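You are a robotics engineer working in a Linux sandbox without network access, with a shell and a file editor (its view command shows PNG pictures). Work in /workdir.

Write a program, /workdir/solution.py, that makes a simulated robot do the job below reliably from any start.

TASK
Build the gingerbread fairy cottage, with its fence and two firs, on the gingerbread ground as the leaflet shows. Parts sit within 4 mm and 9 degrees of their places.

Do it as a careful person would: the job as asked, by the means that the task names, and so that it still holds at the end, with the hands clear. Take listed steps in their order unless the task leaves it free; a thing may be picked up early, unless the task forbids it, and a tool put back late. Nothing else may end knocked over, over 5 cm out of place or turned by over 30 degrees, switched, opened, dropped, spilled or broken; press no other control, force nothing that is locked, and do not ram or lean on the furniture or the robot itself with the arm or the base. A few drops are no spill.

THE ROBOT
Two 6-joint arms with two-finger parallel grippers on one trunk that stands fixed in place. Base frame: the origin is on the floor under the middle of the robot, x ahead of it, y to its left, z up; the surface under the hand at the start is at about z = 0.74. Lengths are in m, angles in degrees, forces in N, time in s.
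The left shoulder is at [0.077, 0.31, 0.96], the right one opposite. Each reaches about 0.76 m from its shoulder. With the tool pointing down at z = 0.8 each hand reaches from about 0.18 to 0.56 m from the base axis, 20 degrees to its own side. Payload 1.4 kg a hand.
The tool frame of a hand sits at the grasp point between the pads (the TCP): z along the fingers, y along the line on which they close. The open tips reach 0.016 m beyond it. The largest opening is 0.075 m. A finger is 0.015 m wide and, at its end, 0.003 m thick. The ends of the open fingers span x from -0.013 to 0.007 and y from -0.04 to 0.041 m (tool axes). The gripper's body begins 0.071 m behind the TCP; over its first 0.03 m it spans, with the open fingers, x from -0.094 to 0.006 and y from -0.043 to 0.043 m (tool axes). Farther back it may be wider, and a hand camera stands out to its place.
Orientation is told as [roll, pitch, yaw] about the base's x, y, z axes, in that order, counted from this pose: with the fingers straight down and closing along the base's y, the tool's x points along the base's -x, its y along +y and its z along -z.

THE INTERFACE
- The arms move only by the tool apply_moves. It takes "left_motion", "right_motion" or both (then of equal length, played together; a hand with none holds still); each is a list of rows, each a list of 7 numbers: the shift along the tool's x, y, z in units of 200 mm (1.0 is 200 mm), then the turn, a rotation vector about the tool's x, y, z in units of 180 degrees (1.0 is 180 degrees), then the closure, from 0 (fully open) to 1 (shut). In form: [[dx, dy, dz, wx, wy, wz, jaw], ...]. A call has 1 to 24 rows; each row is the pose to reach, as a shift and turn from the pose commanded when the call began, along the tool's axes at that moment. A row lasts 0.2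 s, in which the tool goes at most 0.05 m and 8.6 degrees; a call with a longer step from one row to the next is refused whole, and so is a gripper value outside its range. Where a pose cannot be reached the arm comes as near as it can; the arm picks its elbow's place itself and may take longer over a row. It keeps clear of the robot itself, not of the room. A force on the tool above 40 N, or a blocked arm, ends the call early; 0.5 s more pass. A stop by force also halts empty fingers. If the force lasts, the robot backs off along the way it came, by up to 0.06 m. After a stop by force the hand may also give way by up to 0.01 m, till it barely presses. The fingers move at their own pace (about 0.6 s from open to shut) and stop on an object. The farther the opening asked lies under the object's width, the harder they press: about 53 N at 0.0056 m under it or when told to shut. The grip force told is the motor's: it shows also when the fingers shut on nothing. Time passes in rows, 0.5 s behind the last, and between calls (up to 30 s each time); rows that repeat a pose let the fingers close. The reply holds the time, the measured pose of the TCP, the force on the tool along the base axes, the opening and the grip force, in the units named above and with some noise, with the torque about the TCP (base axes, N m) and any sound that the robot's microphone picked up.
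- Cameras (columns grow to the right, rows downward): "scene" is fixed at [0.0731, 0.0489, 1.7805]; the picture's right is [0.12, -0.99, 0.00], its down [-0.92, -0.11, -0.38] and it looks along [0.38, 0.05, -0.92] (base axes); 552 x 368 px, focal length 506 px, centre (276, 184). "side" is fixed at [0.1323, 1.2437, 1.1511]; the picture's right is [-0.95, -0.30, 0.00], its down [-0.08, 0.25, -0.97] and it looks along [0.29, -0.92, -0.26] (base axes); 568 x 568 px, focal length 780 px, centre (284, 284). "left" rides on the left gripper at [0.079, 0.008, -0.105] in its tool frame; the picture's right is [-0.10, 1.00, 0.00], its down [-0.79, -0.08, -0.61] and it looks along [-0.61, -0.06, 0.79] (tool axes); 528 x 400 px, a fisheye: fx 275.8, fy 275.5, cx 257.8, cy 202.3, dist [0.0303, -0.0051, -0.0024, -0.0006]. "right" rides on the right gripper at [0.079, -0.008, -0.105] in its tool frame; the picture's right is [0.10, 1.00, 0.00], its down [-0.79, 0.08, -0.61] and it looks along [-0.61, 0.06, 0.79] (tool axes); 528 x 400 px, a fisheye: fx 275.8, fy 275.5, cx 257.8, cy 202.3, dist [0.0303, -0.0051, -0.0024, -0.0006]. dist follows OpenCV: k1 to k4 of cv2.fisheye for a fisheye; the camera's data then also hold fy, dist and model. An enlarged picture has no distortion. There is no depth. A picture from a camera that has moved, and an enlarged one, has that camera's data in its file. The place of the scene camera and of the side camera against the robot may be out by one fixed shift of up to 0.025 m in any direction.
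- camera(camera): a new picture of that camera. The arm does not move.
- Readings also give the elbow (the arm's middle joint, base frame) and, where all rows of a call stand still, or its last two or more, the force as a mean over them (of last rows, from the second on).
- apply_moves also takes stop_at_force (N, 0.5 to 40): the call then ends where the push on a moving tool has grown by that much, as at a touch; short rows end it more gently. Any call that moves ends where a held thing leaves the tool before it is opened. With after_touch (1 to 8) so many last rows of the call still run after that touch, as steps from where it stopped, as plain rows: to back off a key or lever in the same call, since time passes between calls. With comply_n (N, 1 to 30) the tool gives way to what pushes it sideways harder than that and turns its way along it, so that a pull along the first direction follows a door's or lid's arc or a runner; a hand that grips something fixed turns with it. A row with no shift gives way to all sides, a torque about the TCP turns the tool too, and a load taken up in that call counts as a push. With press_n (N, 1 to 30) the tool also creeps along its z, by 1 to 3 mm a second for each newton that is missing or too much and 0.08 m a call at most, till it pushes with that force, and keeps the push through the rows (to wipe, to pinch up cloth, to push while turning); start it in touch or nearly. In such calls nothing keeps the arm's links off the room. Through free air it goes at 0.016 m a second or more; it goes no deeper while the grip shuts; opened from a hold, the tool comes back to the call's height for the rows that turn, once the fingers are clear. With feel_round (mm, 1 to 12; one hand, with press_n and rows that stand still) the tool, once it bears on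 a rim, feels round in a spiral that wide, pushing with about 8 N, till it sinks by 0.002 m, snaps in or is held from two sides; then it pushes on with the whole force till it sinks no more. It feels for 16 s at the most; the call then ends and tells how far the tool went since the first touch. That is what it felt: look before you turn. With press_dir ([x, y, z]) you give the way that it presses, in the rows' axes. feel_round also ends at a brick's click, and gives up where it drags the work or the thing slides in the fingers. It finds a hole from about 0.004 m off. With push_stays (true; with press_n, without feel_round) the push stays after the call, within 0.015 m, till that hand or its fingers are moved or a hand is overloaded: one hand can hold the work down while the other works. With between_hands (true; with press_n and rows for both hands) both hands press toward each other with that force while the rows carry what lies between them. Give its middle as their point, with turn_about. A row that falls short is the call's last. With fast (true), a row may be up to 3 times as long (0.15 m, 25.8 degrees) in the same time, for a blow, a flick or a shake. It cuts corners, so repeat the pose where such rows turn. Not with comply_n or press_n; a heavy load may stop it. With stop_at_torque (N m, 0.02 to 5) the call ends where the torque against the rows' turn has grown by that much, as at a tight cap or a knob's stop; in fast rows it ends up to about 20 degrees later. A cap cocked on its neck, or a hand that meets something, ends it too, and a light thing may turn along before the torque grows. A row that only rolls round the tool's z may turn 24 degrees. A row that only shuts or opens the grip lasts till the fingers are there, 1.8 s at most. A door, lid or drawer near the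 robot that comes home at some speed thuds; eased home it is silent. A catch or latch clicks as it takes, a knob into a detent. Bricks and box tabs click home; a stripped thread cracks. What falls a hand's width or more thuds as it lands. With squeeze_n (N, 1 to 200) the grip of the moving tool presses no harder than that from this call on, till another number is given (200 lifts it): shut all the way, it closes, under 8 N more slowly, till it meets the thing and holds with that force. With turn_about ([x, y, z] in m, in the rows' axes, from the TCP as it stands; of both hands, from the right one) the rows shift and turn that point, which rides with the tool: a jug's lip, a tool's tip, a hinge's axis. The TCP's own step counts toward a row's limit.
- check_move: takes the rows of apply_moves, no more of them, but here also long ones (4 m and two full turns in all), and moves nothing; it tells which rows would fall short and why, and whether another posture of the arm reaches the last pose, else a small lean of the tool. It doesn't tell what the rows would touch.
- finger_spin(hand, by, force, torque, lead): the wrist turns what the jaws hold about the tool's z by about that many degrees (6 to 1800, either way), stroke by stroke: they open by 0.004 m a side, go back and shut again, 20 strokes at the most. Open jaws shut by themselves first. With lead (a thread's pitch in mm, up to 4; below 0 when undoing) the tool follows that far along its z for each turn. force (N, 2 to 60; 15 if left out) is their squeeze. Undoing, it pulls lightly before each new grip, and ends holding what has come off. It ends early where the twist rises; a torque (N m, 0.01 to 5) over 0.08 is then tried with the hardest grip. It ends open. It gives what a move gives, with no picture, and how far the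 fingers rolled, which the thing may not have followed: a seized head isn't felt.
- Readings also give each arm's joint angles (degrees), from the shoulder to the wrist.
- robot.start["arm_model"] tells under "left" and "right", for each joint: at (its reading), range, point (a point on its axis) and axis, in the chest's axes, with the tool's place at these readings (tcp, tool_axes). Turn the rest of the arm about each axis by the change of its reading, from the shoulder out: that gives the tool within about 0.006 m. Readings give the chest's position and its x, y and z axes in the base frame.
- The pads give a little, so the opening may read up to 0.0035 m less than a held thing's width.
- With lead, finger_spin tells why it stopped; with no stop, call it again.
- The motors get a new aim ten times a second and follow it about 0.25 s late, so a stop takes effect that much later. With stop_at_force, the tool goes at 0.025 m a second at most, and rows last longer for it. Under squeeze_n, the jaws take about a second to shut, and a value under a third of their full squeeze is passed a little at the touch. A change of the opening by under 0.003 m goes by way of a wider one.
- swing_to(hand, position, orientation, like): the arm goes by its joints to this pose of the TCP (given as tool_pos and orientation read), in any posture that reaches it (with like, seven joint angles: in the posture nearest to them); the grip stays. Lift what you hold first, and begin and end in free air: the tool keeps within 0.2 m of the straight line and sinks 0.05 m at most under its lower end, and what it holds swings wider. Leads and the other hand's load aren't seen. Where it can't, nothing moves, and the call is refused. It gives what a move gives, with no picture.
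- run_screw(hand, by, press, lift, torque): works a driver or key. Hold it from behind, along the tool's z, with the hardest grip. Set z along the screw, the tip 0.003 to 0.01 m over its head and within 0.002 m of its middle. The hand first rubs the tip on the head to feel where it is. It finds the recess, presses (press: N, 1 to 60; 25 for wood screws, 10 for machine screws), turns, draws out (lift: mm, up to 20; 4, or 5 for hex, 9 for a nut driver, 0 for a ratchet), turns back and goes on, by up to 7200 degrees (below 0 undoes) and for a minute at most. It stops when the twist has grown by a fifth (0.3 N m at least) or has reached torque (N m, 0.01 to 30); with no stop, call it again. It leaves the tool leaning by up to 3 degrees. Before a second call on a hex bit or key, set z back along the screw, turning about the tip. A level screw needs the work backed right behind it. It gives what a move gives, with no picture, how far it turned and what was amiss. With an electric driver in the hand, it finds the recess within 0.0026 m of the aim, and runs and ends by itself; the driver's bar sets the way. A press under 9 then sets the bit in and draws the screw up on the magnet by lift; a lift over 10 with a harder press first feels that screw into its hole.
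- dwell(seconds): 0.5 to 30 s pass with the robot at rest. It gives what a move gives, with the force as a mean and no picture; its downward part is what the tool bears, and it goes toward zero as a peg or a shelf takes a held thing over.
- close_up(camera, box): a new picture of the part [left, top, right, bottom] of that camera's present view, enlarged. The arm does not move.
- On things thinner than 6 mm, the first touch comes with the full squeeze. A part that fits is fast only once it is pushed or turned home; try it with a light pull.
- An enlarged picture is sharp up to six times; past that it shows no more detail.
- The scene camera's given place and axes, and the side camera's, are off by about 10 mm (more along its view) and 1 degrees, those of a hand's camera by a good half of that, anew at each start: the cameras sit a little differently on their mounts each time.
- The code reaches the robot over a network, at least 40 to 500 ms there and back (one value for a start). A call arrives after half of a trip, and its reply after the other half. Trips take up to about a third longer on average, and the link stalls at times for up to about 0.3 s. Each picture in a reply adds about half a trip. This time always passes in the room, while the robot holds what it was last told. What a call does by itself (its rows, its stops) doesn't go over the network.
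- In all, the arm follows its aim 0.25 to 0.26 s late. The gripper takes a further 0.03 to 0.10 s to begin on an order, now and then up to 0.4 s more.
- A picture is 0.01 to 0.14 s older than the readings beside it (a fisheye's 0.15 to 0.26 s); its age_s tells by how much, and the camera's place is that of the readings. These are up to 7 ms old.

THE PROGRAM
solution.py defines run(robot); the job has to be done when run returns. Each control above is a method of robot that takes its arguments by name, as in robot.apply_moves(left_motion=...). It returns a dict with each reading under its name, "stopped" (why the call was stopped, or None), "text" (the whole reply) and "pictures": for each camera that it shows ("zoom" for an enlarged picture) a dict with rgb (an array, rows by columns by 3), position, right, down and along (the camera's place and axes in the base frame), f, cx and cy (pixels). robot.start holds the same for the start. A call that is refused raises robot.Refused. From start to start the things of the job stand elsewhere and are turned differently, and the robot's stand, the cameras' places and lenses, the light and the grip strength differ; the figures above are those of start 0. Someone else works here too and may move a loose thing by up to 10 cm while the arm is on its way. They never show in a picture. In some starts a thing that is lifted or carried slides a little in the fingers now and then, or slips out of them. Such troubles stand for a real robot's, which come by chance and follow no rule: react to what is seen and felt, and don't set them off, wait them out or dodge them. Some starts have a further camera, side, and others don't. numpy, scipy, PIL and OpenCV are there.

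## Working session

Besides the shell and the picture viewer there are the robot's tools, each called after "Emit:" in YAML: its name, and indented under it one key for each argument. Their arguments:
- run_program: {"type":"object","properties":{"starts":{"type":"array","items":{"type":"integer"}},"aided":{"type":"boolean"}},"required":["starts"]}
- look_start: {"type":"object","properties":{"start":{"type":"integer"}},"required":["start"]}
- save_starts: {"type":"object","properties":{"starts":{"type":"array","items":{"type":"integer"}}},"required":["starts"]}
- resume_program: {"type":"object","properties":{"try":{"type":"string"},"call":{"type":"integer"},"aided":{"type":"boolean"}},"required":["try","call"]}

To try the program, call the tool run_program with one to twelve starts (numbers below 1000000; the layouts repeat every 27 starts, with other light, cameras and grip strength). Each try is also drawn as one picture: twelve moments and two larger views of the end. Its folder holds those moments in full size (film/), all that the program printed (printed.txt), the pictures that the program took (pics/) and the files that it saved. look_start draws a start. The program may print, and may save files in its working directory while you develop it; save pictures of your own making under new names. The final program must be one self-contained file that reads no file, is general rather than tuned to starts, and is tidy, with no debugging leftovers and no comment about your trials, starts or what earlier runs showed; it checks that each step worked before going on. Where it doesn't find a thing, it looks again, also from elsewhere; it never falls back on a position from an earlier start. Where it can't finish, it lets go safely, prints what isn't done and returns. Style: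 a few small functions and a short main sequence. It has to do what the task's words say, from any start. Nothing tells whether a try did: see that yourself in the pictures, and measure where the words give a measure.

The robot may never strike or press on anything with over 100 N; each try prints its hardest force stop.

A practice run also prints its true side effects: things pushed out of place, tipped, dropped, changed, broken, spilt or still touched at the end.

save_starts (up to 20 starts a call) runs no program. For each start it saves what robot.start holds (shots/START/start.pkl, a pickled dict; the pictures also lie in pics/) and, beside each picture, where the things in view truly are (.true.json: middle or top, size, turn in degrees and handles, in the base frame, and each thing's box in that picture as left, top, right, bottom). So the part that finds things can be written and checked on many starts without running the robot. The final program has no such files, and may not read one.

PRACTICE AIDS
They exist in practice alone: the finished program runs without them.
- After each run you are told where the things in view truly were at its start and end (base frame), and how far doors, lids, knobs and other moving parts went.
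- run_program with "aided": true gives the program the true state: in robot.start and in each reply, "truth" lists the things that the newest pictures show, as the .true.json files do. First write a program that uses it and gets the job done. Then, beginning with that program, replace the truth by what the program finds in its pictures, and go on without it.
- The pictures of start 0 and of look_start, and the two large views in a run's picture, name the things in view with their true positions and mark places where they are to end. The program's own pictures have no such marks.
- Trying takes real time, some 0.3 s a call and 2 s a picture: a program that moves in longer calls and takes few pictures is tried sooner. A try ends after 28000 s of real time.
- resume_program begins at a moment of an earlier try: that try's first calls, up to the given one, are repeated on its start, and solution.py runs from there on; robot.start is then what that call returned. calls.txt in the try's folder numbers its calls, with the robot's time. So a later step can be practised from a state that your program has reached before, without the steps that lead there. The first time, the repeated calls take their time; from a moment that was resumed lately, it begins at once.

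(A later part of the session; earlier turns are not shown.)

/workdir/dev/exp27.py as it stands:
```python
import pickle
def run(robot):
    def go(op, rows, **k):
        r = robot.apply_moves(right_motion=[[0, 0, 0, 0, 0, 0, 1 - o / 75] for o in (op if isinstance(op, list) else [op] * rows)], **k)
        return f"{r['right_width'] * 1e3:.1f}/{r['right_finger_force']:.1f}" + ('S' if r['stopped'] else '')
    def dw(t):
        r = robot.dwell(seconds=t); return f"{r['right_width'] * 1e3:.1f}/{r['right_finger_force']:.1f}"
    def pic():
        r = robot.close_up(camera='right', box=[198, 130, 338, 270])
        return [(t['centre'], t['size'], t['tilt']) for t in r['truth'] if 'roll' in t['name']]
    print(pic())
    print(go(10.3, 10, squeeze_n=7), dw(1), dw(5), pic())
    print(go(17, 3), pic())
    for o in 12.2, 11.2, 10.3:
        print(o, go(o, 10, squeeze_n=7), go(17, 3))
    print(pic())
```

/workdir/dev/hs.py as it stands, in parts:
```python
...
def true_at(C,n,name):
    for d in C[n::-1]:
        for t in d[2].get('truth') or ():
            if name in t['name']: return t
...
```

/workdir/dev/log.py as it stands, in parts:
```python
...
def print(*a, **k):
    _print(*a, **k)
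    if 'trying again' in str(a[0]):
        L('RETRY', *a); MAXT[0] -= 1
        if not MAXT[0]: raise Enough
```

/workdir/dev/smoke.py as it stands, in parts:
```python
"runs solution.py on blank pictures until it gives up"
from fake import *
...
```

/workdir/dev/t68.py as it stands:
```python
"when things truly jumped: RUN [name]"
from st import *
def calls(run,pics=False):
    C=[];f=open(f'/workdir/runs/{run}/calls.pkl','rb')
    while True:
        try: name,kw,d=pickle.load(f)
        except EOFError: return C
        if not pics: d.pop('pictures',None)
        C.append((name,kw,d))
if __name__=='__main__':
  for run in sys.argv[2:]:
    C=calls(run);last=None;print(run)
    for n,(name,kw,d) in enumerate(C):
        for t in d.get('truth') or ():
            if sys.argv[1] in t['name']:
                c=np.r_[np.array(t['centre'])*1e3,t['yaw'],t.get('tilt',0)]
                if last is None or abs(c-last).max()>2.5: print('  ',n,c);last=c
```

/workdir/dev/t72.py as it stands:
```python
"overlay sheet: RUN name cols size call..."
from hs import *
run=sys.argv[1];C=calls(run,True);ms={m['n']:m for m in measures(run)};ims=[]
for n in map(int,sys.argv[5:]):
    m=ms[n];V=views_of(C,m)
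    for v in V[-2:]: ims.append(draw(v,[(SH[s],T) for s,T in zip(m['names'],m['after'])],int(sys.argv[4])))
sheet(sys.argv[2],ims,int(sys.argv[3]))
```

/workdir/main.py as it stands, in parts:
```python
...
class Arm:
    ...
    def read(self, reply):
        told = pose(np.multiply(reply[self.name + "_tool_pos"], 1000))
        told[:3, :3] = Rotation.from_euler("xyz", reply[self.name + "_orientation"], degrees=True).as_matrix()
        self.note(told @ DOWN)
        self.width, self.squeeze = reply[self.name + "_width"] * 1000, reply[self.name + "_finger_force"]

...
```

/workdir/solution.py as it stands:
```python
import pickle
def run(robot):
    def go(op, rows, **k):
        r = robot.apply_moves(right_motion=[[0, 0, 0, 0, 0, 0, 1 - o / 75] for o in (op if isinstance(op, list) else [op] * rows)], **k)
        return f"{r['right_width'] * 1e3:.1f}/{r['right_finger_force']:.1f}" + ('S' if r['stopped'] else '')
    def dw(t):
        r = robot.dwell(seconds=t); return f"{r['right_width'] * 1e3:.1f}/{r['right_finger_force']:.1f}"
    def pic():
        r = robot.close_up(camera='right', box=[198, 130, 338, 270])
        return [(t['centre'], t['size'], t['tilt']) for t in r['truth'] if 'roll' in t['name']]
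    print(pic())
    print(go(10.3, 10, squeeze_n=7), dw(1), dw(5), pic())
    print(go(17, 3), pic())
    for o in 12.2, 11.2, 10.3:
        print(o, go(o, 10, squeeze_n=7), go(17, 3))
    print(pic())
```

```bash
cd /workdir && python3 - <<'EOF'
s=open('dev/exp27.py').read();s=s[:s.index('    print(pic())')]
s+='''    for o in 12.2, 11.75, 11.3, 10.85, 10.4, 10.3, 10.3, 10.3:
        print(o, go(o, 10, squeeze_n=7), dw(1), go(17, 3))
    print(go(25, 3), go(10.3, 10, squeeze_n=7), go(25, 3), go(10.3, 10, squeeze_n=7))
'''
open('solution.py','w').write(s)
EOF
cd dev; python3 - <<'EOF'
from hs import *
C=calls('029_start35')
for n in range(88,94): print(n,{k:(v if k!='right_motion' else (len(v),np.abs(np.array(v)[:,:6]).max(),75*(1-v[-1][6]))) for k,v in C[n][1].items()},C[n][2]['right_width'],C[n][2]['right_finger_force'],C[n][2]['right_tool_pos'],C[n][2]['t'])
EOF
```

```text
88 {'right_motion': (12, np.float64(0.07635322814222775), 24.999999999999993)} 0.0252 0.1 [0.2878, -0.1457, 0.7755] 221.0
89 {'right_motion': (10, np.float64(2.842170943040401e-16), 12.199999999999998), 'squeeze_n': 7} 0.0123 0.5 [0.2868, -0.1463, 0.7738] 224.3
90 {'right_motion': (1, np.float64(2.842170943040401e-16), 17.0)} 0.0172 0.2 [0.2869, -0.1464, 0.7738] 225.1
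91 {'right_motion': (10, np.float64(2.842170943040401e-16), 11.750000000000005), 'squeeze_n': 7} 0.0121 0.1 [0.2868, -0.1462, 0.7738] 228.0
92 {'right_motion': (1, np.float64(2.842170943040401e-16), 17.0)} 0.0173 0.1 [0.2869, -0.1463, 0.7738] 229.1
93 {'right_motion': (10, np.float64(2.842170943040401e-16), 11.300000000000004), 'squeeze_n': 7} 0.0112 0.1 [0.287, -0.1465, 0.7738] 231.9
```

Emit:
resume_program:
  try: "029_start35"
  call: 88

```text
start 35: the program ran to its end; ended at 278 s after 28 calls; force stops 0; side effects: hut ridge broken; picture: runs/031_start35/film.png
truly, at the start (base frame, m): gingerbread ground middle [0.476, 0.065, 0.751], turned -93.0 degrees; doorway gable middle [0.515, 0.381, 0.811], turned -100.0 degrees; window gable middle [0.564, 0.373, 0.811], turned -100.0 degrees; cottage door middle [0.476, -0.213, 0.775], turned -100.0 degrees; cottage fence middle [0.46, -0.308, 0.771], turned -100.0 degrees; cottage wall middle [0.412, 0.399, 0.776], turned -100.0 degrees; forked fir half middle [0.524, -0.231, 0.788], turned -100.0 degrees; pointed fir half middle [0.573, -0.239, 0.792], turned -100.0 degrees; cottage wall middle [0.461, 0.391, 0.776], turned -100.0 degrees; forked fir half middle [0.506, -0.333, 0.788], turned -100.0 degrees; pointed fir half middle [0.555, -0.342, 0.792], turned -100.0 degrees; cottage roof middle [0.284, 0.369, 0.76], turned -155.0 degrees; cottage roof middle [0.255, 0.217, 0.76], turned -176.0 degrees; wafer ridge roll middle [0.289, -0.143, 0.761], turned -78.0 degrees; moss brownie middle [0.338, -0.48, 0.758], turned -90.0 degrees; marble roof board middle [0.284, 0.331, 0.744], turned -91.0 degrees
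truly, at the end (base frame, m): gingerbread ground middle [0.476, 0.065, 0.751], turned -93.0 degrees; doorway gable middle [0.515, 0.381, 0.811], turned -100.0 degrees; window gable middle [0.564, 0.373, 0.811], turned -100.0 degrees; cottage door middle [0.476, -0.213, 0.775], turned -100.0 degrees; cottage fence middle [0.46, -0.308, 0.771], turned -100.0 degrees; cottage wall middle [0.412, 0.399, 0.776], turned -100.0 degrees; forked fir half middle [0.524, -0.231, 0.788], turned -100.0 degrees; pointed fir half middle [0.573, -0.239, 0.792], turned -100.0 degrees; cottage wall middle [0.461, 0.391, 0.776], turned -100.0 degrees; forked fir half middle [0.506, -0.333, 0.788], turned -100.0 degrees; pointed fir half middle [0.555, -0.342, 0.792], turned -100.0 degrees; cottage roof middle [0.284, 0.369, 0.76], turned -155.0 degrees; cottage roof middle [0.255, 0.217, 0.76], turned -176.0 degrees; wafer ridge roll middle [0.29, -0.144, 0.761], turned -60.0 degrees; marble wafer board middle [0.282, -0.192, 0.748], turned -79.0 degrees; fir drying rack middle [0.515, -0.282, 0.749], turned -100.0 degrees
12.2 13.3/0.1 13.3/0.0 17.2/0.0
11.75 13.0/0.0 16.2/0.0 17.4/0.1
11.3 10.4/5.1 11.3/2.2 17.2/0.0
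10.85 11.0/1.9 10.9/2.6 17.0/0.1
10.4 10.1/2.4 10.1/2.6 17.2/0.1
10.3 10.1/1.9 10.1/2.0 17.4/0.0
10.3 9.6/0.0 9.6/0.2 16.5/0.0
10.3 9.4/0.1 9.4/0.0 17.6/0.1
24.5/0.2 11.8/0.1 24.7/0.1 10.6/0.1
```

```bash
cd /workdir/dev; python3 - <<'EOF'
from hs import *
C=calls('029_start30')
for n in list(range(128,146))+[150,151,152,153]:
    t=true_at(C,n,'doorway');d=C[n][2]
    print(n,C[n][0][:5],t['centre'],t['yaw'],t['tilt'],d.get('left_tool_pos'),d.get('left_orientation'),d.get('left_width'),d.get('left_finger_force'),d.get('left_contact_force'),'STOP' if d.get('stopped') else '')
EOF
python3 t72.py 029_start30 h30 2 600 130 147
```

```text
128 close [0.568, 0.396, 0.811] -90.0 4 None None None None None 
129 apply [0.568, 0.396, 0.811] -90.0 4 [0.5706, 0.3365, 0.8618] [-1.6, -24.5, -0.5] 0.037 0.1 [-3.7, -0.8, -1.1] 
130 close [0.568, 0.396, 0.811] -90.0 4 None None None None None 
131 apply [0.568, 0.396, 0.811] -90.0 4 [0.5709, 0.3352, 0.8624] [-1.6, -24.6, -1.1] 0.037 0.2 [0.9, 0.2, -1.3] 
132 apply [0.568, 0.396, 0.811] -90.0 4 [0.5709, 0.3359, 0.8624] [-1.6, -24.6, -1.0] 0.037 0.0 [0.3, -0.8, -0.8] 
133 apply [0.568, 0.396, 0.811] -90.0 4 [0.57, 0.3354, 0.8501] [-1.5, -24.6, -1.3] 0.037 0.1 [-1.3, -0.1, 0.3] 
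134 apply [0.554, 0.396, 0.811] -90.0 9 [0.5687, 0.335, 0.8236] [-1.4, -24.7, -1.3] 0.037 0.0 [-1.0, 0.1, 1.0] 
135 apply [0.554, 0.396, 0.811] -90.0 9 [0.5682, 0.3359, 0.8218] [-1.4, -24.5, -1.3] 0.0279 0.0 [-2.4, -0.7, -0.1] 
136 apply [0.554, 0.397, 0.811] -90.0 9 [0.5691, 0.3354, 0.823] [-1.5, -24.6, -1.2] 0.035 0.0 [-2.1, -1.0, 0.8] 
137 apply [0.554, 0.397, 0.811] -90.0 9 [0.5689, 0.3357, 0.8228] [-1.2, -24.5, -1.3] 0.0278 0.1 [0.1, -0.6, 0.0] 
138 apply [0.554, 0.397, 0.811] -90.0 9 [0.5689, 0.3356, 0.8228] [-1.4, -24.5, -1.3] 0.0348 0.1 [-0.3, -0.6, 0.5] 
139 apply [0.554, 0.397, 0.811] -90.0 9 [0.5692, 0.3348, 0.8232] [-1.4, -24.6, -1.3] 0.0348 0.1 [1.2, -0.3, -0.2] 
140 apply [0.554, 0.397, 0.811] -90.0 9 [0.5692, 0.3348, 0.8231] [-1.4, -24.6, -1.3] 0.0348 0.1 [0.0, -0.3, -0.1] 
141 apply [0.554, 0.397, 0.811] -90.0 9 [0.5705, 0.3343, 0.8595] [-1.5, -24.0, -1.3] 0.0348 0.2 [0.3, -0.1, -1.0] 
142 apply [0.554, 0.397, 0.811] -90.0 9 [0.3197, 0.2963, 0.9954] [-17.4, -22.2, -20.0] 0.0348 0.1 [1.6, 1.4, 0.8] 
143 close [0.554, 0.397, 0.811] -90.0 9 None None None None None 
144 apply [0.554, 0.397, 0.811] -90.0 9 [0.5129, 0.3971, 0.9304] [11.1, -22.1, -7.2] 0.0348 0.0 [-1.0, -0.1, -0.5] 
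145 close [0.554, 0.397, 0.811] -90.0 9 None None None None None 
150 apply [0.554, 0.397, 0.811] -90.0 9 [0.549, 0.3368, 0.8478] [-1.5, -28.6, -1.1] 0.0362 0.0 [0.0, 0.8, 0.7] 
151 apply [0.554, 0.398, 0.811] -90.0 9 [0.5547, 0.336, 0.8255] [-1.6, -29.1, -1.4] 0.0362 0.2 [-1.2, -0.5, 2.4] 
152 apply [0.555, 0.397, 0.811] -90.0 8 [0.5555, 0.3377, 0.8249] [-0.8, -29.3, -1.5] 0.0297 4.4 [-1.0, 0.8, 1.0] 
153 apply [0.548, 0.396, 0.831] -91.0 9 [0.549, 0.3368, 0.8462] [-1.0, -27.4, -1.3] 0.0304 5.4 [-0.6, -0.2, -1.4] 
```

View /workdir/v/h30.png

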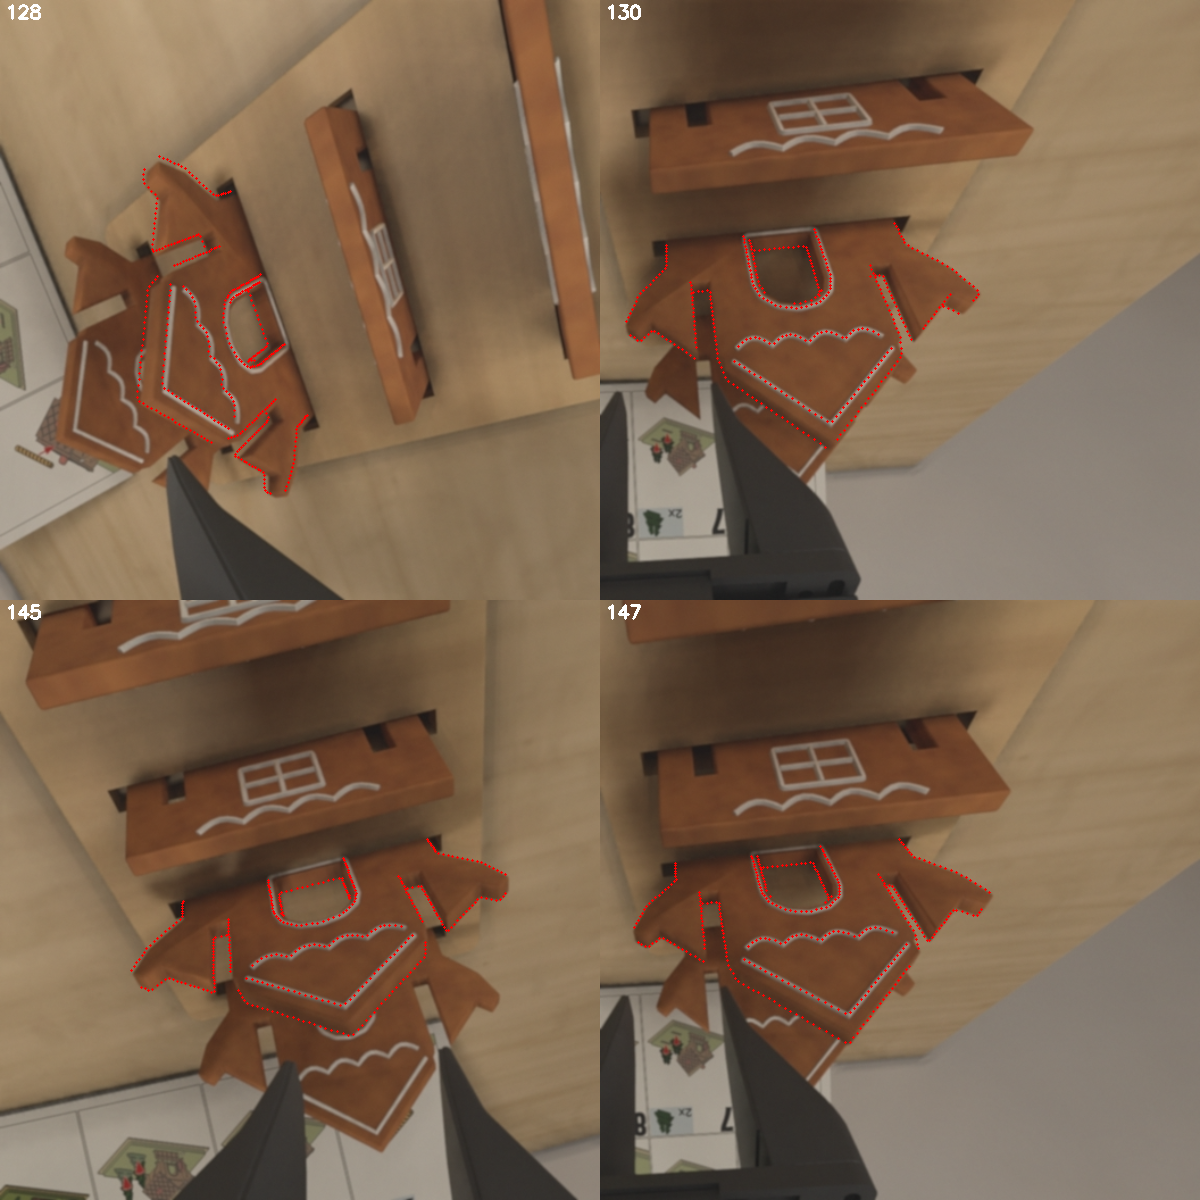

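```bash
cd /workdir && wc -l src/*.py
```

```text
   92 src/10_geometry.py
  144 src/20_shapes.py
   44 src/25_parts.py
  232 src/30_vision.py
  228 src/40_arm.py
  187 src/50_room.py
  110 src/60_look.py
  203 src/65_find.py
  205 src/70_grips.py
  501 src/80_work.py
 1946 total
```

```bash
cd /workdir && cat src/80_work.py
```

```text
# ---------------------------------------------------------------- handling the parts

def let_go(room, arm, grip):
    """Opens the fingers a little for the part to settle between them, then as far as there is room, and draws them back."""
    arm.load = None
    arm.play([arm.q])
    away = arm.T @ pose(grip.out * (grip.back + 3))
    obstacles = np.r_[room.things(), room.limbs(room.other(arm))]
    roomy = [wide for wide in (15, 19, 28, 38, 50) if keeps_off(hand(wide), np.array([arm.T, away]), obstacles).min() > wide / 8]
    arm.jaws(max(arm.opening, min(grip.width + 4.5, WIDEST)), rows=4)
    if not grip.by_horn:
        arm.jaws(max([grip.opening] + roomy))
    arm.slide(away, pace=0.25, rest=1)


def approach(room, arm, grip, part, views, within=np.eye(4)):
    """Brings the open hand to a part, looks once more and puts the fingers round it. Gives the tool's pose on the part."""
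    expected = part.T @ within @ grip.T
    arm.opening = grip.opening
    room.travel(arm, arm.solve(part.T @ within @ grip.away), rest=1)
    if not measure(room, [part], views + [snap(room, arm, part.centre, part.shape.radius + 15)]):
        raise Trouble(f"the {part.shape.name} is no longer where it was")
    goal, trim = part.T @ within @ grip.T, np.zeros(6)
    if norm(gap(expected, goal) * (1, 1, 1, 1.5, 1.5, 1.5)) > 18:
        raise Trouble(f"the {part.shape.name} has moved")
    arm.slide(goal @ pose(grip.out * grip.back))
    try:
        near = goal @ pose(grip.out * 27 * grip.by_horn)
        arm.slide(near @ pose(grip.out * 12), pace=0.25)
        for _ in range(3):
            passed, miss = arm.stroke(near @ pose(grip.out * 10), near, 1.5, trim)
            if passed > -1.5 and norm(np.cross(gap(near, arm.T)[:3], grip.out)) < 2:
                break
            trim += 0.8 * miss
        if grip.by_horn and passed > -3.5:
            passed, _ = arm.stroke(near, goal, 1, trim)
        if passed < -3.5 - grip.by_neck:
            raise Trouble(f"something is in the way of the fingers at the {part.shape.name}")
    except Trouble:
        arm.slide(goal @ pose(grip.out * grip.back), pace=0.25)
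        raise
    return grip.T @ nudge(gap(goal, arm.T) * (1, 0, 1, 0, 1, 0))


def grasp(room, hold, part, views):
    arm, grip = hold.arm, hold.grip
    held = approach(room, arm, grip, part, views)
    part.squash = np.maximum(part.squash, np.eye(3)[np.abs(held[:3, 1]).argmax()] * max(1.8 / grip.width, 0.04))
    if not arm.clasp(grip.width, give=0.8 if part.shape is ROLL else 3):
        let_go(room, arm, grip)
        raise Trouble(f"the fingers missed the {part.shape.name}")
    arm.load, arm.grasp, part.built = part, held, False


def pick(room, hold, part, views):
    arm, rise = hold.arm, headroom(room, part)
    room.park(room.other(arm))
    grasp(room, hold, part, views)
    arm.slide(shift(z=rise) @ arm.tool(arm.aim), pace=0.25)


def meeting(room, giver, hold):
    """A posture of the giver in which the other arm can take the part over, and its weight does not twist the grip."""
    part, taker = giver.load, hold.arm
    turns = pose(turn=Rotation.random(30000, RANDOM.integers(1000)).as_rotvec(degrees=True))
    turns[::3] = spin(Z, RANDOM.uniform(0, 360, 10000)) @ UPRIGHT
    middles = RANDOM.uniform((260, -120, 860), (500, 160, 1020), (30000, 3))
    poses = pose(middles) @ turns @ pose(-part.shape.middle)
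    q = np.array([[arm.solve(poses @ grip.T), arm.solve(poses @ grip.away)] for arm, grip in ((giver, giver.grip), (taker, hold.grip))])
    tool = poses @ giver.grasp
    lever = np.cross(middles - tool[:, :3, 3], tool[:, :3, 1])[:, 2]
    cost = strain(q).max(1).sum(0) + rows_between(giver.q, q[0, 0]) / 20 + rows_between(taker.q, q[1, 0]) / 40 + abs(lever) / 20
    obstacles = room.things(but=[part])
    for k in np.argsort(cost)[:40]:
        between = norm(giver.balls(q[0, 0, k])[:, None] - taker.balls(q[1, 0, k])).min()
        space = min(room.clearance(giver, q[0, :, k], obstacles).min(), room.clearance(taker, q[1, :, k], obstacles).min())
        if cost[k] < 100 and between > 120 and space > 25:
            return q[0, 0, k]
    raise Trouble("the hands find no place to meet")


def hand_over(room, giver, hold):
    part, taker = giver.load, hold.arm
    room.park(taker)
    room.travel(giver, meeting(room, giver, hold), rest=1)
    views = [snap(room, giver, part.centre, part.shape.radius + 15)]
    if not examine(room, taker, [part], views, least=2):
        raise Trouble(f"the {part.shape.name} cannot be made out in the hand")
    if not takeover(giver.grip, hold, least=1):
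        raise Trouble(f"the {part.shape.name} has shifted in the hand")
    grasp(room, hold, part, views)
    let_go(room, giver, giver.grip)


def resting_poses(room, shape, count):
    """Random poses of a part over the table, more or less flat, at no particular height."""
    lying = UPRIGHT @ spin(Z, RANDOM.uniform(0, 360, count)) if shape is ROLL else spin(X, RANDOM.choice((0, 180 * (shape is not ROOF)), count))
    tilts = RANDOM.normal(size=(count, 3)) * RANDOM.choice((0, 15, 45), (count, 1))
    spots = pose(lifted(RANDOM.uniform(*room.table, (count, 2)), 0), tilts)
    return spots @ spin(Z, RANDOM.uniform(0, 360, count)) @ lying @ pose(-shape.middle)


def set_down(room, arm, pull=0 * Z):
    """Lays what a hand holds on the table, clear of all things and of a pull on the ground, if possible handy for its place."""
    part = arm.load
    poses, outline = resting_poses(room, part.shape, 20000), thin(part.shape.cloud, 80)
    points = put(poses, outline)
    lawns = put(pose(np.outer((0, 0.5, 1), pull)) @ room.ground.T, GROUND.cloud).reshape(-1, 3)
    taken = np.r_[points_on(room.known(but=[part])), room.racks, lawns]
    space, to_board = (KDTree(np.r_[things[:, :2], [(0, 0)]]).query(points[..., :2])[0].min(1) for things in (taken, room.boards))
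    poses[:, 2, 3] += TABLE + 3 + 8 * (to_board < 10) - points[..., 2].min(1)
    q = arm.solve(np.stack([poses @ arm.grasp, poses @ arm.grip.away, shift(z=50) @ poses @ arm.grasp], 1))
    cost = strain(q).max(1) + np.ptp(points[..., 2], axis=1) / 4 + rows_between(arm.q, q[:, 0]) / 10 + 15 * (to_board < 30)
    cost += 2 * np.maximum(40 - space, 0) + 3 * np.maximum(box_distance(points[..., :2], *room.table).max(1), 0) + 100 * (space < 20)
    onward = thin(landings(room, part, grips(part.shape)), 16)
    flat = poses if part.shape is not ROLL else poses @ spin(Z, np.degrees(np.arctan2(-poses[:, 2, 0], poses[:, 2, 1])))
    awkward = [strain(hold.arm.solve(np.array([flat, shift(z=40) @ flat]) @ hold.grip.T)).max(0) for hold in onward]
    cost -= 6 * np.log1p(np.sum(np.reshape(awkward, (-1, len(cost))) < 1, 0))
    obstacles = room.things(but=[part])
    for k in np.argsort(cost)[:np.sum(cost < 80)]:
        if room.clearance(arm, q[k], obstacles, hand(arm.grip.opening)).min() > 3:
            room.travel(arm, q[k, 2])
            arm.slide(poses[k] @ arm.grasp, pace=0.25, rest=1)
            return let_go(room, arm, arm.grip)
    raise Trouble(f"no free spot for the {part.shape.name}")


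# ---------------------------------------------------------------- bringing things within reach

def tow(room, riders, ways, pull, views):
    """Pulls things over the table, with a finger that is put in or behind the first of them."""
    hold = cheapest(holds(room, riders[0], riders[0].T, pull, ways), riders[0])
    arm = hold.arm
    room.park(room.other(arm))
    approach(room, arm, hold.grip, riders[0], views)
    start, end = arm.T, pose(pull) @ arm.T
    try:
        for _ in range(4):
            arm.slide(pose((end - arm.T)[:3, 3] * (1, 1, 0)) @ arm.tool(arm.aim), pace=0.1, rest=2)
            if (end - arm.T)[:3, 3] @ unit(pull) < 8:
                break
    finally:
        for part in riders:
            room.found(part, pose((arm.T - start)[:3, 3] * (1, 1, 0)) @ part.T)
        arm.play([arm.q] * 2)
        arm.slide(arm.T @ shift(z=-hold.grip.back), pace=0.25)


def draw_rack_near(room, part):
    """Pulls the rack in which a part stands a little nearer, by the foremost plate in it."""
    racked = [other for other in room.known() if other.T[2, 1] > 0.95 and other.shape is not ROLL and not other.built]
    riders = sorted((other for other in racked if norm(other.centre - part.centre) < 180), key=lambda other: other.centre[0])
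    if part not in riders or part.centre[0] < 500:
        raise Trouble(f"no hand can bring the {part.shape.name} to its place")
    views, normal = locate(room, riders[0]), riders[0].T[:3, 2] * (1, 1, 0)
    tow(room, riders, [grip for grip in grips(riders[0].shape) if grip.width == 7], -60 * np.sign(normal[0]) * normal, views)
    presumed = riders[0].T
    locate(room, riders[0])
    for other in riders[1:]:
        other.T = pose((riders[0].T - presumed)[:3, 3] * (1, 1, 0)) @ other.T
    room.racks = np.r_[room.racks, points_on(riders)]


def hooks(way):
    """Grips on the ground with one finger in a slot and the other in the air, to pull it along the way (its own axes)."""
    found = []
    for x, y, *halves in RINGS:
        slot, half = shift(x, y) @ spin(Z, 90 * np.argmax(halves)), max(halves) - 17
        lengthwise = way @ slot[:3, 0]
        for spot in np.linspace(-half, half, 5) if abs(lengthwise) < 0.45 else [half * np.sign(lengthwise)]:
            pin = slot @ shift(spot)
            cost = abs(np.cross(pin[:3, 3], way)[2]) / 15 - pin[:3, 3] @ way / 40
            for flip, side, lean in grid((0, 180), (1, -1), (-15, 0, 15)):
                T = pin @ spin(Z, flip) @ spin(Y, lean) @ DOWN @ spin(X, 9 * side) @ shift(0, -side * 39, -9)
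                found.append(Grip(GROUND, T, WIDEST, cost + abs(lean) / 15 - 3 * T[:3, 2] @ way))
    return found


def berth(room, pull, points):
    """How far the points keep from the ground while it is shifted."""
    local = put(inv(pose(np.outer(np.linspace(0.1, 1, 10), pull)) @ room.ground.T), points)
    return box_distance(local[..., :2], (-160, -110), (160, 110)).min(initial=100)


def in_way(room, pull):
    loose = [part for part in room.parts if part.shape in (ROOF, ROLL) and part.on_table]
    return [part for part in loose if pull.any() and berth(room, pull, points_on([part])) < 10]


def rehearse(room, grounds):
    """How hard the job would be with the ground at each of the poses: the fewer holds will do for a part, the harder."""
    trial, costs, built = copy.copy(room), np.zeros(len(grounds)), np.zeros((0, 4))
    trial.leaflet = room.leaflet[:0]
    for k, part in enumerate(room.parts):
        if not part.built:
            trial.parts = room.parts[k:]
            starts = {(hold.arm, hold.grip) for hold in pickups(trial, part)}
            free = [(twin, [grip for grip in grips(part.shape) if keeps_off(hand(grip.opening), twin @ [grip.T, grip.away], built).min() > 2])
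                    for twin in twins(part.shape, part.place)]
            trial.parts = []
            for n, ground in enumerate(grounds):
                goals = [hold for twin, ways in free for hold in holds(trial, part, ground @ twin, (part.entry + HOVER) * Z, ways)]
                costs[n] += 50 * (not goals) + 20 * np.exp(-len(goals) / 4) + 6 * np.exp(-sum((goal.arm, goal.grip) in starts for goal in goals) / 2)
        built = np.r_[built, lifted(put(part.place, part.shape.cloud), 0)]
    return costs


def doable(room, pull):
    """Whether each plate can be brought to its place, once the ground is shifted."""
    trial = copy.copy(room)
    trial.ground, *trial.parts = map(copy.copy, (room.ground, *room.parts))
    trial.found(trial.ground, pose(pull) @ room.ground.T)
    for part in trial.parts:
        if not part.built and part.shape not in (ROOF, ROLL) and not plan(trial, part) and perch(trial, part) is None:
            return False
        part.T, part.built = trial.ground.T @ part.place, True
    return True


def best_pull(room):
    """The shift of the ground that makes the job easiest, as far as table, racks and boards allow; none if it gains little."""
    x, y = room.ground.T[:2, 3]
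    brink = room.boards[:, 0].min(initial=room.table[0][0] + 35) + 35  # any nearer, and the ground might tip off the table
    pulls = grid(np.arange(max(335, brink), 470, 25) - x, np.arange(-160, 161, 20), (0,))
    least = [min(wanted, berth(room, 0 * Z, points) - 2) for wanted, points in ((22, room.racks), (6, room.boards))]
    pulls = [pull for pull in pulls if norm(pull) > 25 and -20 < y + pull[1] < 160 and
             berth(room, pull, room.racks) > least[0] and berth(room, pull - 20 * unit(pull), room.boards) > least[1]]
    pulls = np.array([0 * Z] + thin(pulls, 30))
    effort = [3 * pull.any() + norm(pull) / 100 + 1.5 * len(in_way(room, pull)) + max(brink + 60 - x - pull[0], 0) / 5 for pull in pulls]
    best = pulls[np.argsort(rehearse(room, pose(pulls) @ room.ground.T) + effort)[:5]]
    return next((pull for pull in best if doable(room, pull)), best[0])


def draw_ground(room, pull):
    """Shifts the ground, after laying aside what is in its way."""
    for part in in_way(room, pull):
        views = locate(room, part)
        pick(room, cheapest(pickups(room, part), part), part, views)
        set_down(room, room.holder(part), pull)
    start, views = room.ground.centre, locate_ground(room)
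    if norm(room.ground.centre - start) > 15:
        raise Trouble("the ground has moved")
    tow(room, [room.ground], hooks(unit(pull) @ room.ground.T[:3, :3]), pull, views)


def bring_near(room):
    """Pulls the racks and the ground nearer, where the hands could not reach all over them."""
    for attempt in range(6):
        try:
            for arm in room.arms:
                if arm.load:
                    set_down(room, arm)
            if attempt:
                locate_ground(room)
            for part in room.parts:
                if part.shape not in (ROOF, ROLL) and not part.built and not pickups(room, part):
                    draw_rack_near(room, part)
            pull = best_pull(room)
            if not pull.any():
                return
            draw_ground(room, pull)
        except Trouble as trouble:
            print(f"{trouble}; trying again")


# ---------------------------------------------------------------- putting the parts in

def twin_of(room, part, T):
    """Of a part's place and its twin, the one that is nearer to the pose T."""
    return min(twins(part.shape, part.place), key=lambda twin: norm(gap(room.ground.T @ twin, T)[3:]))


def offset(room, part, point):
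    """How a point of the part lies off its place, and how the part is turned, in the place's axes."""
    off = gap(room.ground.T @ twin_of(room, part, part.T) @ pose(point), part.T @ pose(point))
    off[5] *= part.shape is not ROLL
    return off


def seated(room, part):
    """Whether a part sits well within the limits. A tab cannot be far out along its slot, nor a plate too deep in it."""
    off = offset(room, part, part.shape.middle)
    if part.shape not in (ROOF, ROLL):
        off[:2] *= 0.5 if part.place[2, 3] < 0 else 1, 1 if off[1] > 0 else 0.5
    elif part.shape is ROLL and room.holder(part):
        off[:2] *= 1, 0.3
    return norm(off[:3]) < 3 and norm(off[3:]) < 5


def leaning(room, part):
    """Whether a plate has its foot down in its slot, however it leans."""
    off = offset(room, part, (0, 6, 0))
    return part.shape not in (ROOF, ROLL) and norm(off[:3] * (0.5, 1, 0.7)) < 3.5 and norm(off[4:]) < 5 and abs(off[3]) < 30


def start_in(arm, part, goal, aside, trim):
    """Dabs a plate lightly at the mouth of its slot, and tells if it went in.

    A tab goes with one corner first, well inside the slot, and is then drawn to the slot's end.
    """
    first, steps = shift(z=part.entry) @ goal @ shift(z=aside), None
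    if part.place[2, 3] < 0:
        foot = part.shape.prisms[0].loops[0]
        half = foot[foot[:, 1] == 0, 0].max()
        tilt = min(np.degrees(2.2 / half), 3.5)
        ways = {end: first @ shift(end * (half - 1.5)) @ spin(Z, -end * tilt) @ shift(-end * half) for end in (1, -1)}
        slack = {end: ease(arm.solve(np.array([np.eye(4), shift(z=10)]) @ way @ arm.grasp)).min() for end, way in ways.items()}
        end = max(ways, key=lambda end: min(8, slack[end]) + end * arm.grasp[0, 3] / 20)
        first, steps = ways[end], pose(np.array([(3.5, -4, 0), (3.5, -4.5, 0), (3, -5.5, 0)]) * (end, 1, 1))
    arm.slide(shift(z=10) @ first @ arm.grasp)
    _, miss = arm.stroke(shift(z=9) @ first @ arm.grasp, first @ arm.grasp, 4, trim)
    trim += 0.6 * miss
    if steps is not None:
        arm.play(arm.solve(first @ steps @ arm.grasp) + trim)
    return (first - part.T)[2, 3] > 2.5


def push_home(arm, part, goal, trim):
    """Lowers a plate in stages, with a little circling that grows where it sticks. Tells if it got down."""
    height, sway = part.entry - 5, 1.2
    while sway < 5:
        heights = np.linspace(height, max(height - 14, -4), 9)[1:]
        turn = np.arange(8) * np.pi / 2.5
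        circling = np.c_[np.cos(turn), np.sin(turn), np.zeros(8)] * sway * np.linspace(1.5, 0, 8)[:, None].clip(0, 1)
        arm.play(arm.solve(goal @ pose(circling[:, [0, 2, 1]] + np.outer(heights, Y)) @ arm.grasp) + trim)
        over = (part.T - goal)[2, 3]
        if heights[-1] == -4 and over < 2:
            return True
        height, sway = (height, sway + 1.8) if over > heights[-1] + 5.9 else (heights[-1], sway)
    return False


def lay_on(arm, part, goal, trim):
    """Lowers a roof into its hooks, or the roll to just over the ridge, where the fingers would meet the roofs."""
    end = shift(z=3 * (part.shape is ROLL)) @ goal @ arm.grasp
    arm.slide(shift(z=part.entry) @ end)
    for _ in range(4):
        passed, miss = arm.stroke(shift(z=part.entry - 1) @ end, end, 2, trim)
        if norm((arm.T - end)[:2, 3]) < 1.5:
            break
        trim += 0.6 * miss
    return passed > -2.5


def watch(room, arm, part, wanted=lambda: True):
    """Measures a part and the ground with both cameras."""
    views = [snap(room, each, *scene(room, part)) for each in (room.other(arm), arm)]
    return examine(room, room.other(arm), [part, room.ground], views, 2, wanted)


def insert(room, arm, part, place):
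    """Puts the held part into a place, which is told in the ground's frame, while the other hand watches."""
    observer, trim = room.other(arm), np.zeros(6)
    room.park(observer)
    hover = shift(z=part.entry + HOVER) @ room.ground.T @ place @ arm.grasp
    room.travel(arm, arm.solve(hover))
    arm.bound = np.array([hover, room.ground.T @ place @ arm.grasp, room.ground.T @ place @ arm.grip.away])
    try:
        vantage(room, observer, [part, room.ground], *scene(room, part), [(arm.T @ arm.mount)[:3, 3]])
        for aside in 0, 0, 0.8, -0.8, 0, 1.5, -1.5:
            if not watch(room, arm, part):
                raise Trouble(f"the {part.shape.name} cannot be made out over its place")
            goal = room.ground.T @ place
            try:
                if part.shape in (ROOF, ROLL):
                    down = lay_on(arm, part, goal, trim)
                else:
                    down = start_in(arm, part, goal, aside, trim) and push_home(arm, part, goal, trim)
                if down:
                    watch(room, arm, part, lambda: seated(room, part))
                if down and seated(room, part):
                    let_go(room, arm, arm.grip)
                    return watch(room, arm, part, lambda: seated(room, part))
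            finally:
                if arm.load:
                    arm.slide(shift(z=(hover - arm.tool(arm.aim))[2, 3]) @ arm.tool(arm.aim), pace=0.25, rest=2)
    finally:
        arm.bound = arm.bound[:0]
    raise Trouble(f"the {part.shape.name} does not go in")


def straighten(room, part, views):
    """Sets a leaning plate upright, with fingers that close round it but do not grip it."""
    place = twin_of(room, part, part.T)
    ways = [Grip(part.shape, grip.T, width, grip.cost + 30 / width - grip.T[1, 3] / 15)
            for grip in grips(part.shape) if grip.width == 7 for width in (20, 38, 60)]
    hold = cheapest(holds(room, Part(part.shape), room.ground.T @ place, 0 * Z, ways), part)
    room.park(room.other(hold.arm))
    approach(room, hold.arm, hold.grip, room.ground, views, within=place)
    for opening in np.linspace(hold.grip.opening, 9.5, 4)[1:]:
        hold.arm.jaws(opening, rows=2)
    part.T = room.ground.T @ place
    let_go(room, hold.arm, Grip(part.shape, hold.grip.T, 7))


def stop_over(room, part, spare):
    """Stands a part in a spare place for a while."""
    place, part.place = part.place, spare
    try:
        build(room, part, attempts=3)
    finally:
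        part.place, part.built = place, False


def carry_in(room, part, views, whim):
    """Takes a part up, hands it over as need be and puts it in, or else makes that possible. Tells if it sits."""
    hold = plan(room, part, whim)
    spare = perch(room, part) if hold is None or hold.cost > 16 else None
    if spare is not None:
        return stop_over(room, part, spare)
    if hold is None:
        if part.shape in (ROOF, ROLL) and not room.holder(part) and landings(room, part, grips(part.shape)):
            pick(room, cheapest(pickups(room, part), part), part, views)
        return set_down(room, room.holder(part)) if room.holder(part) else bring_near(room)
    if not room.holder(part):
        pick(room, hold, part, views)
    while isinstance(hold.then, Hold):
        hand_over(room, hold.arm, hold.then)
        hold = hold.then
    return insert(room, hold.arm, part, twin_of(room, part, hold.then))


def build(room, part, attempts=10):
    """Brings a part into its place from wherever it is, and tries again where a step does not work."""
    for attempt in range(attempts):
        try:
            if attempt:
                locate_ground(room)
            held = room.holder(part)
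            views = [] if held else locate(room, part)
            if not held and not seated(room, part) and leaning(room, part):
                straighten(room, part, views)
            elif not held and seated(room, part) or carry_in(room, part, views, whim=min(attempt, 3)):
                part.built = True
                return
        except Trouble as trouble:
            print(f"{trouble}; trying again")
    raise Trouble(f"the {part.shape.name} could not be put in")


# ---------------------------------------------------------------- the job

def secure(room, parts):
    """Checks parts that are built in and mends them. One that cannot be mended but is still in stays as it is."""
    for part in parts:
        try:
            build(room, part, attempts=4)
        except Trouble:
            if not part.built:
                raise
            print(f"The {part.shape.name} may not sit well.")


def allot(room):
    """Gives each part its place. Of like parts the nearest goes first, to the place that is farthest from its arm."""
    for shape in dict.fromkeys(part.shape for part in room.parts):
        like = [part for part in room.parts if part.shape is shape]
        shoulder = (60, 300 * room.free_arm(like[0].centre[1]).side)
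        places = sorted((item[1:] for step in LEAFLET for item in step if item[0] is shape),
                        key=lambda item: -norm((room.ground.T @ item[0])[:2, 3] - shoulder))
        for part, T, (place, entry) in zip(like, sorted((part.T for part in like), key=lambda T: T[0, 3]), places):
            part.T, part.place, part.entry = T, place, entry


def touches(part, other):
    return part.shape.distance(put(inv(part.place) @ other.place, other.shape.cloud)).min() < 3


def uppermost(room):
    """The parts that are built in and can still be set right: not the walls, and none that another one but a wall rests on."""
    built = [part for part in room.parts if part.built and part.shape is not WALL]
    return [part for k, part in enumerate(built) if not any(touches(later, part) for later in built[k + 1:])]


def assemble(room):
    """Builds the parts in, in the leaflet's order. Those that a part will rest on are checked before it, and all at the end."""
    for part in room.parts:
        if not part.built:
            secure(room, [other for other in uppermost(room) if touches(part, other)])
            build(room, part)
    secure(room, uppermost(room))


def run(robot):
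    room = Room(robot)
    try:
        for arm in room.arms:
            arm.anchor()
            room.park(arm)
        learn_arms(room, glimpse(robot))
        survey(room)
        allot(room)
        bring_near(room)
        assemble(room)
    except Trouble as trouble:
        print(f"Stopped because {trouble}. Not built in:", ", ".join(part.shape.name for part in room.parts if not part.built))
    for arm in room.arms:
        with contextlib.suppress(Trouble):
            if arm.load:
                set_down(room, arm)
            room.park(arm)
```

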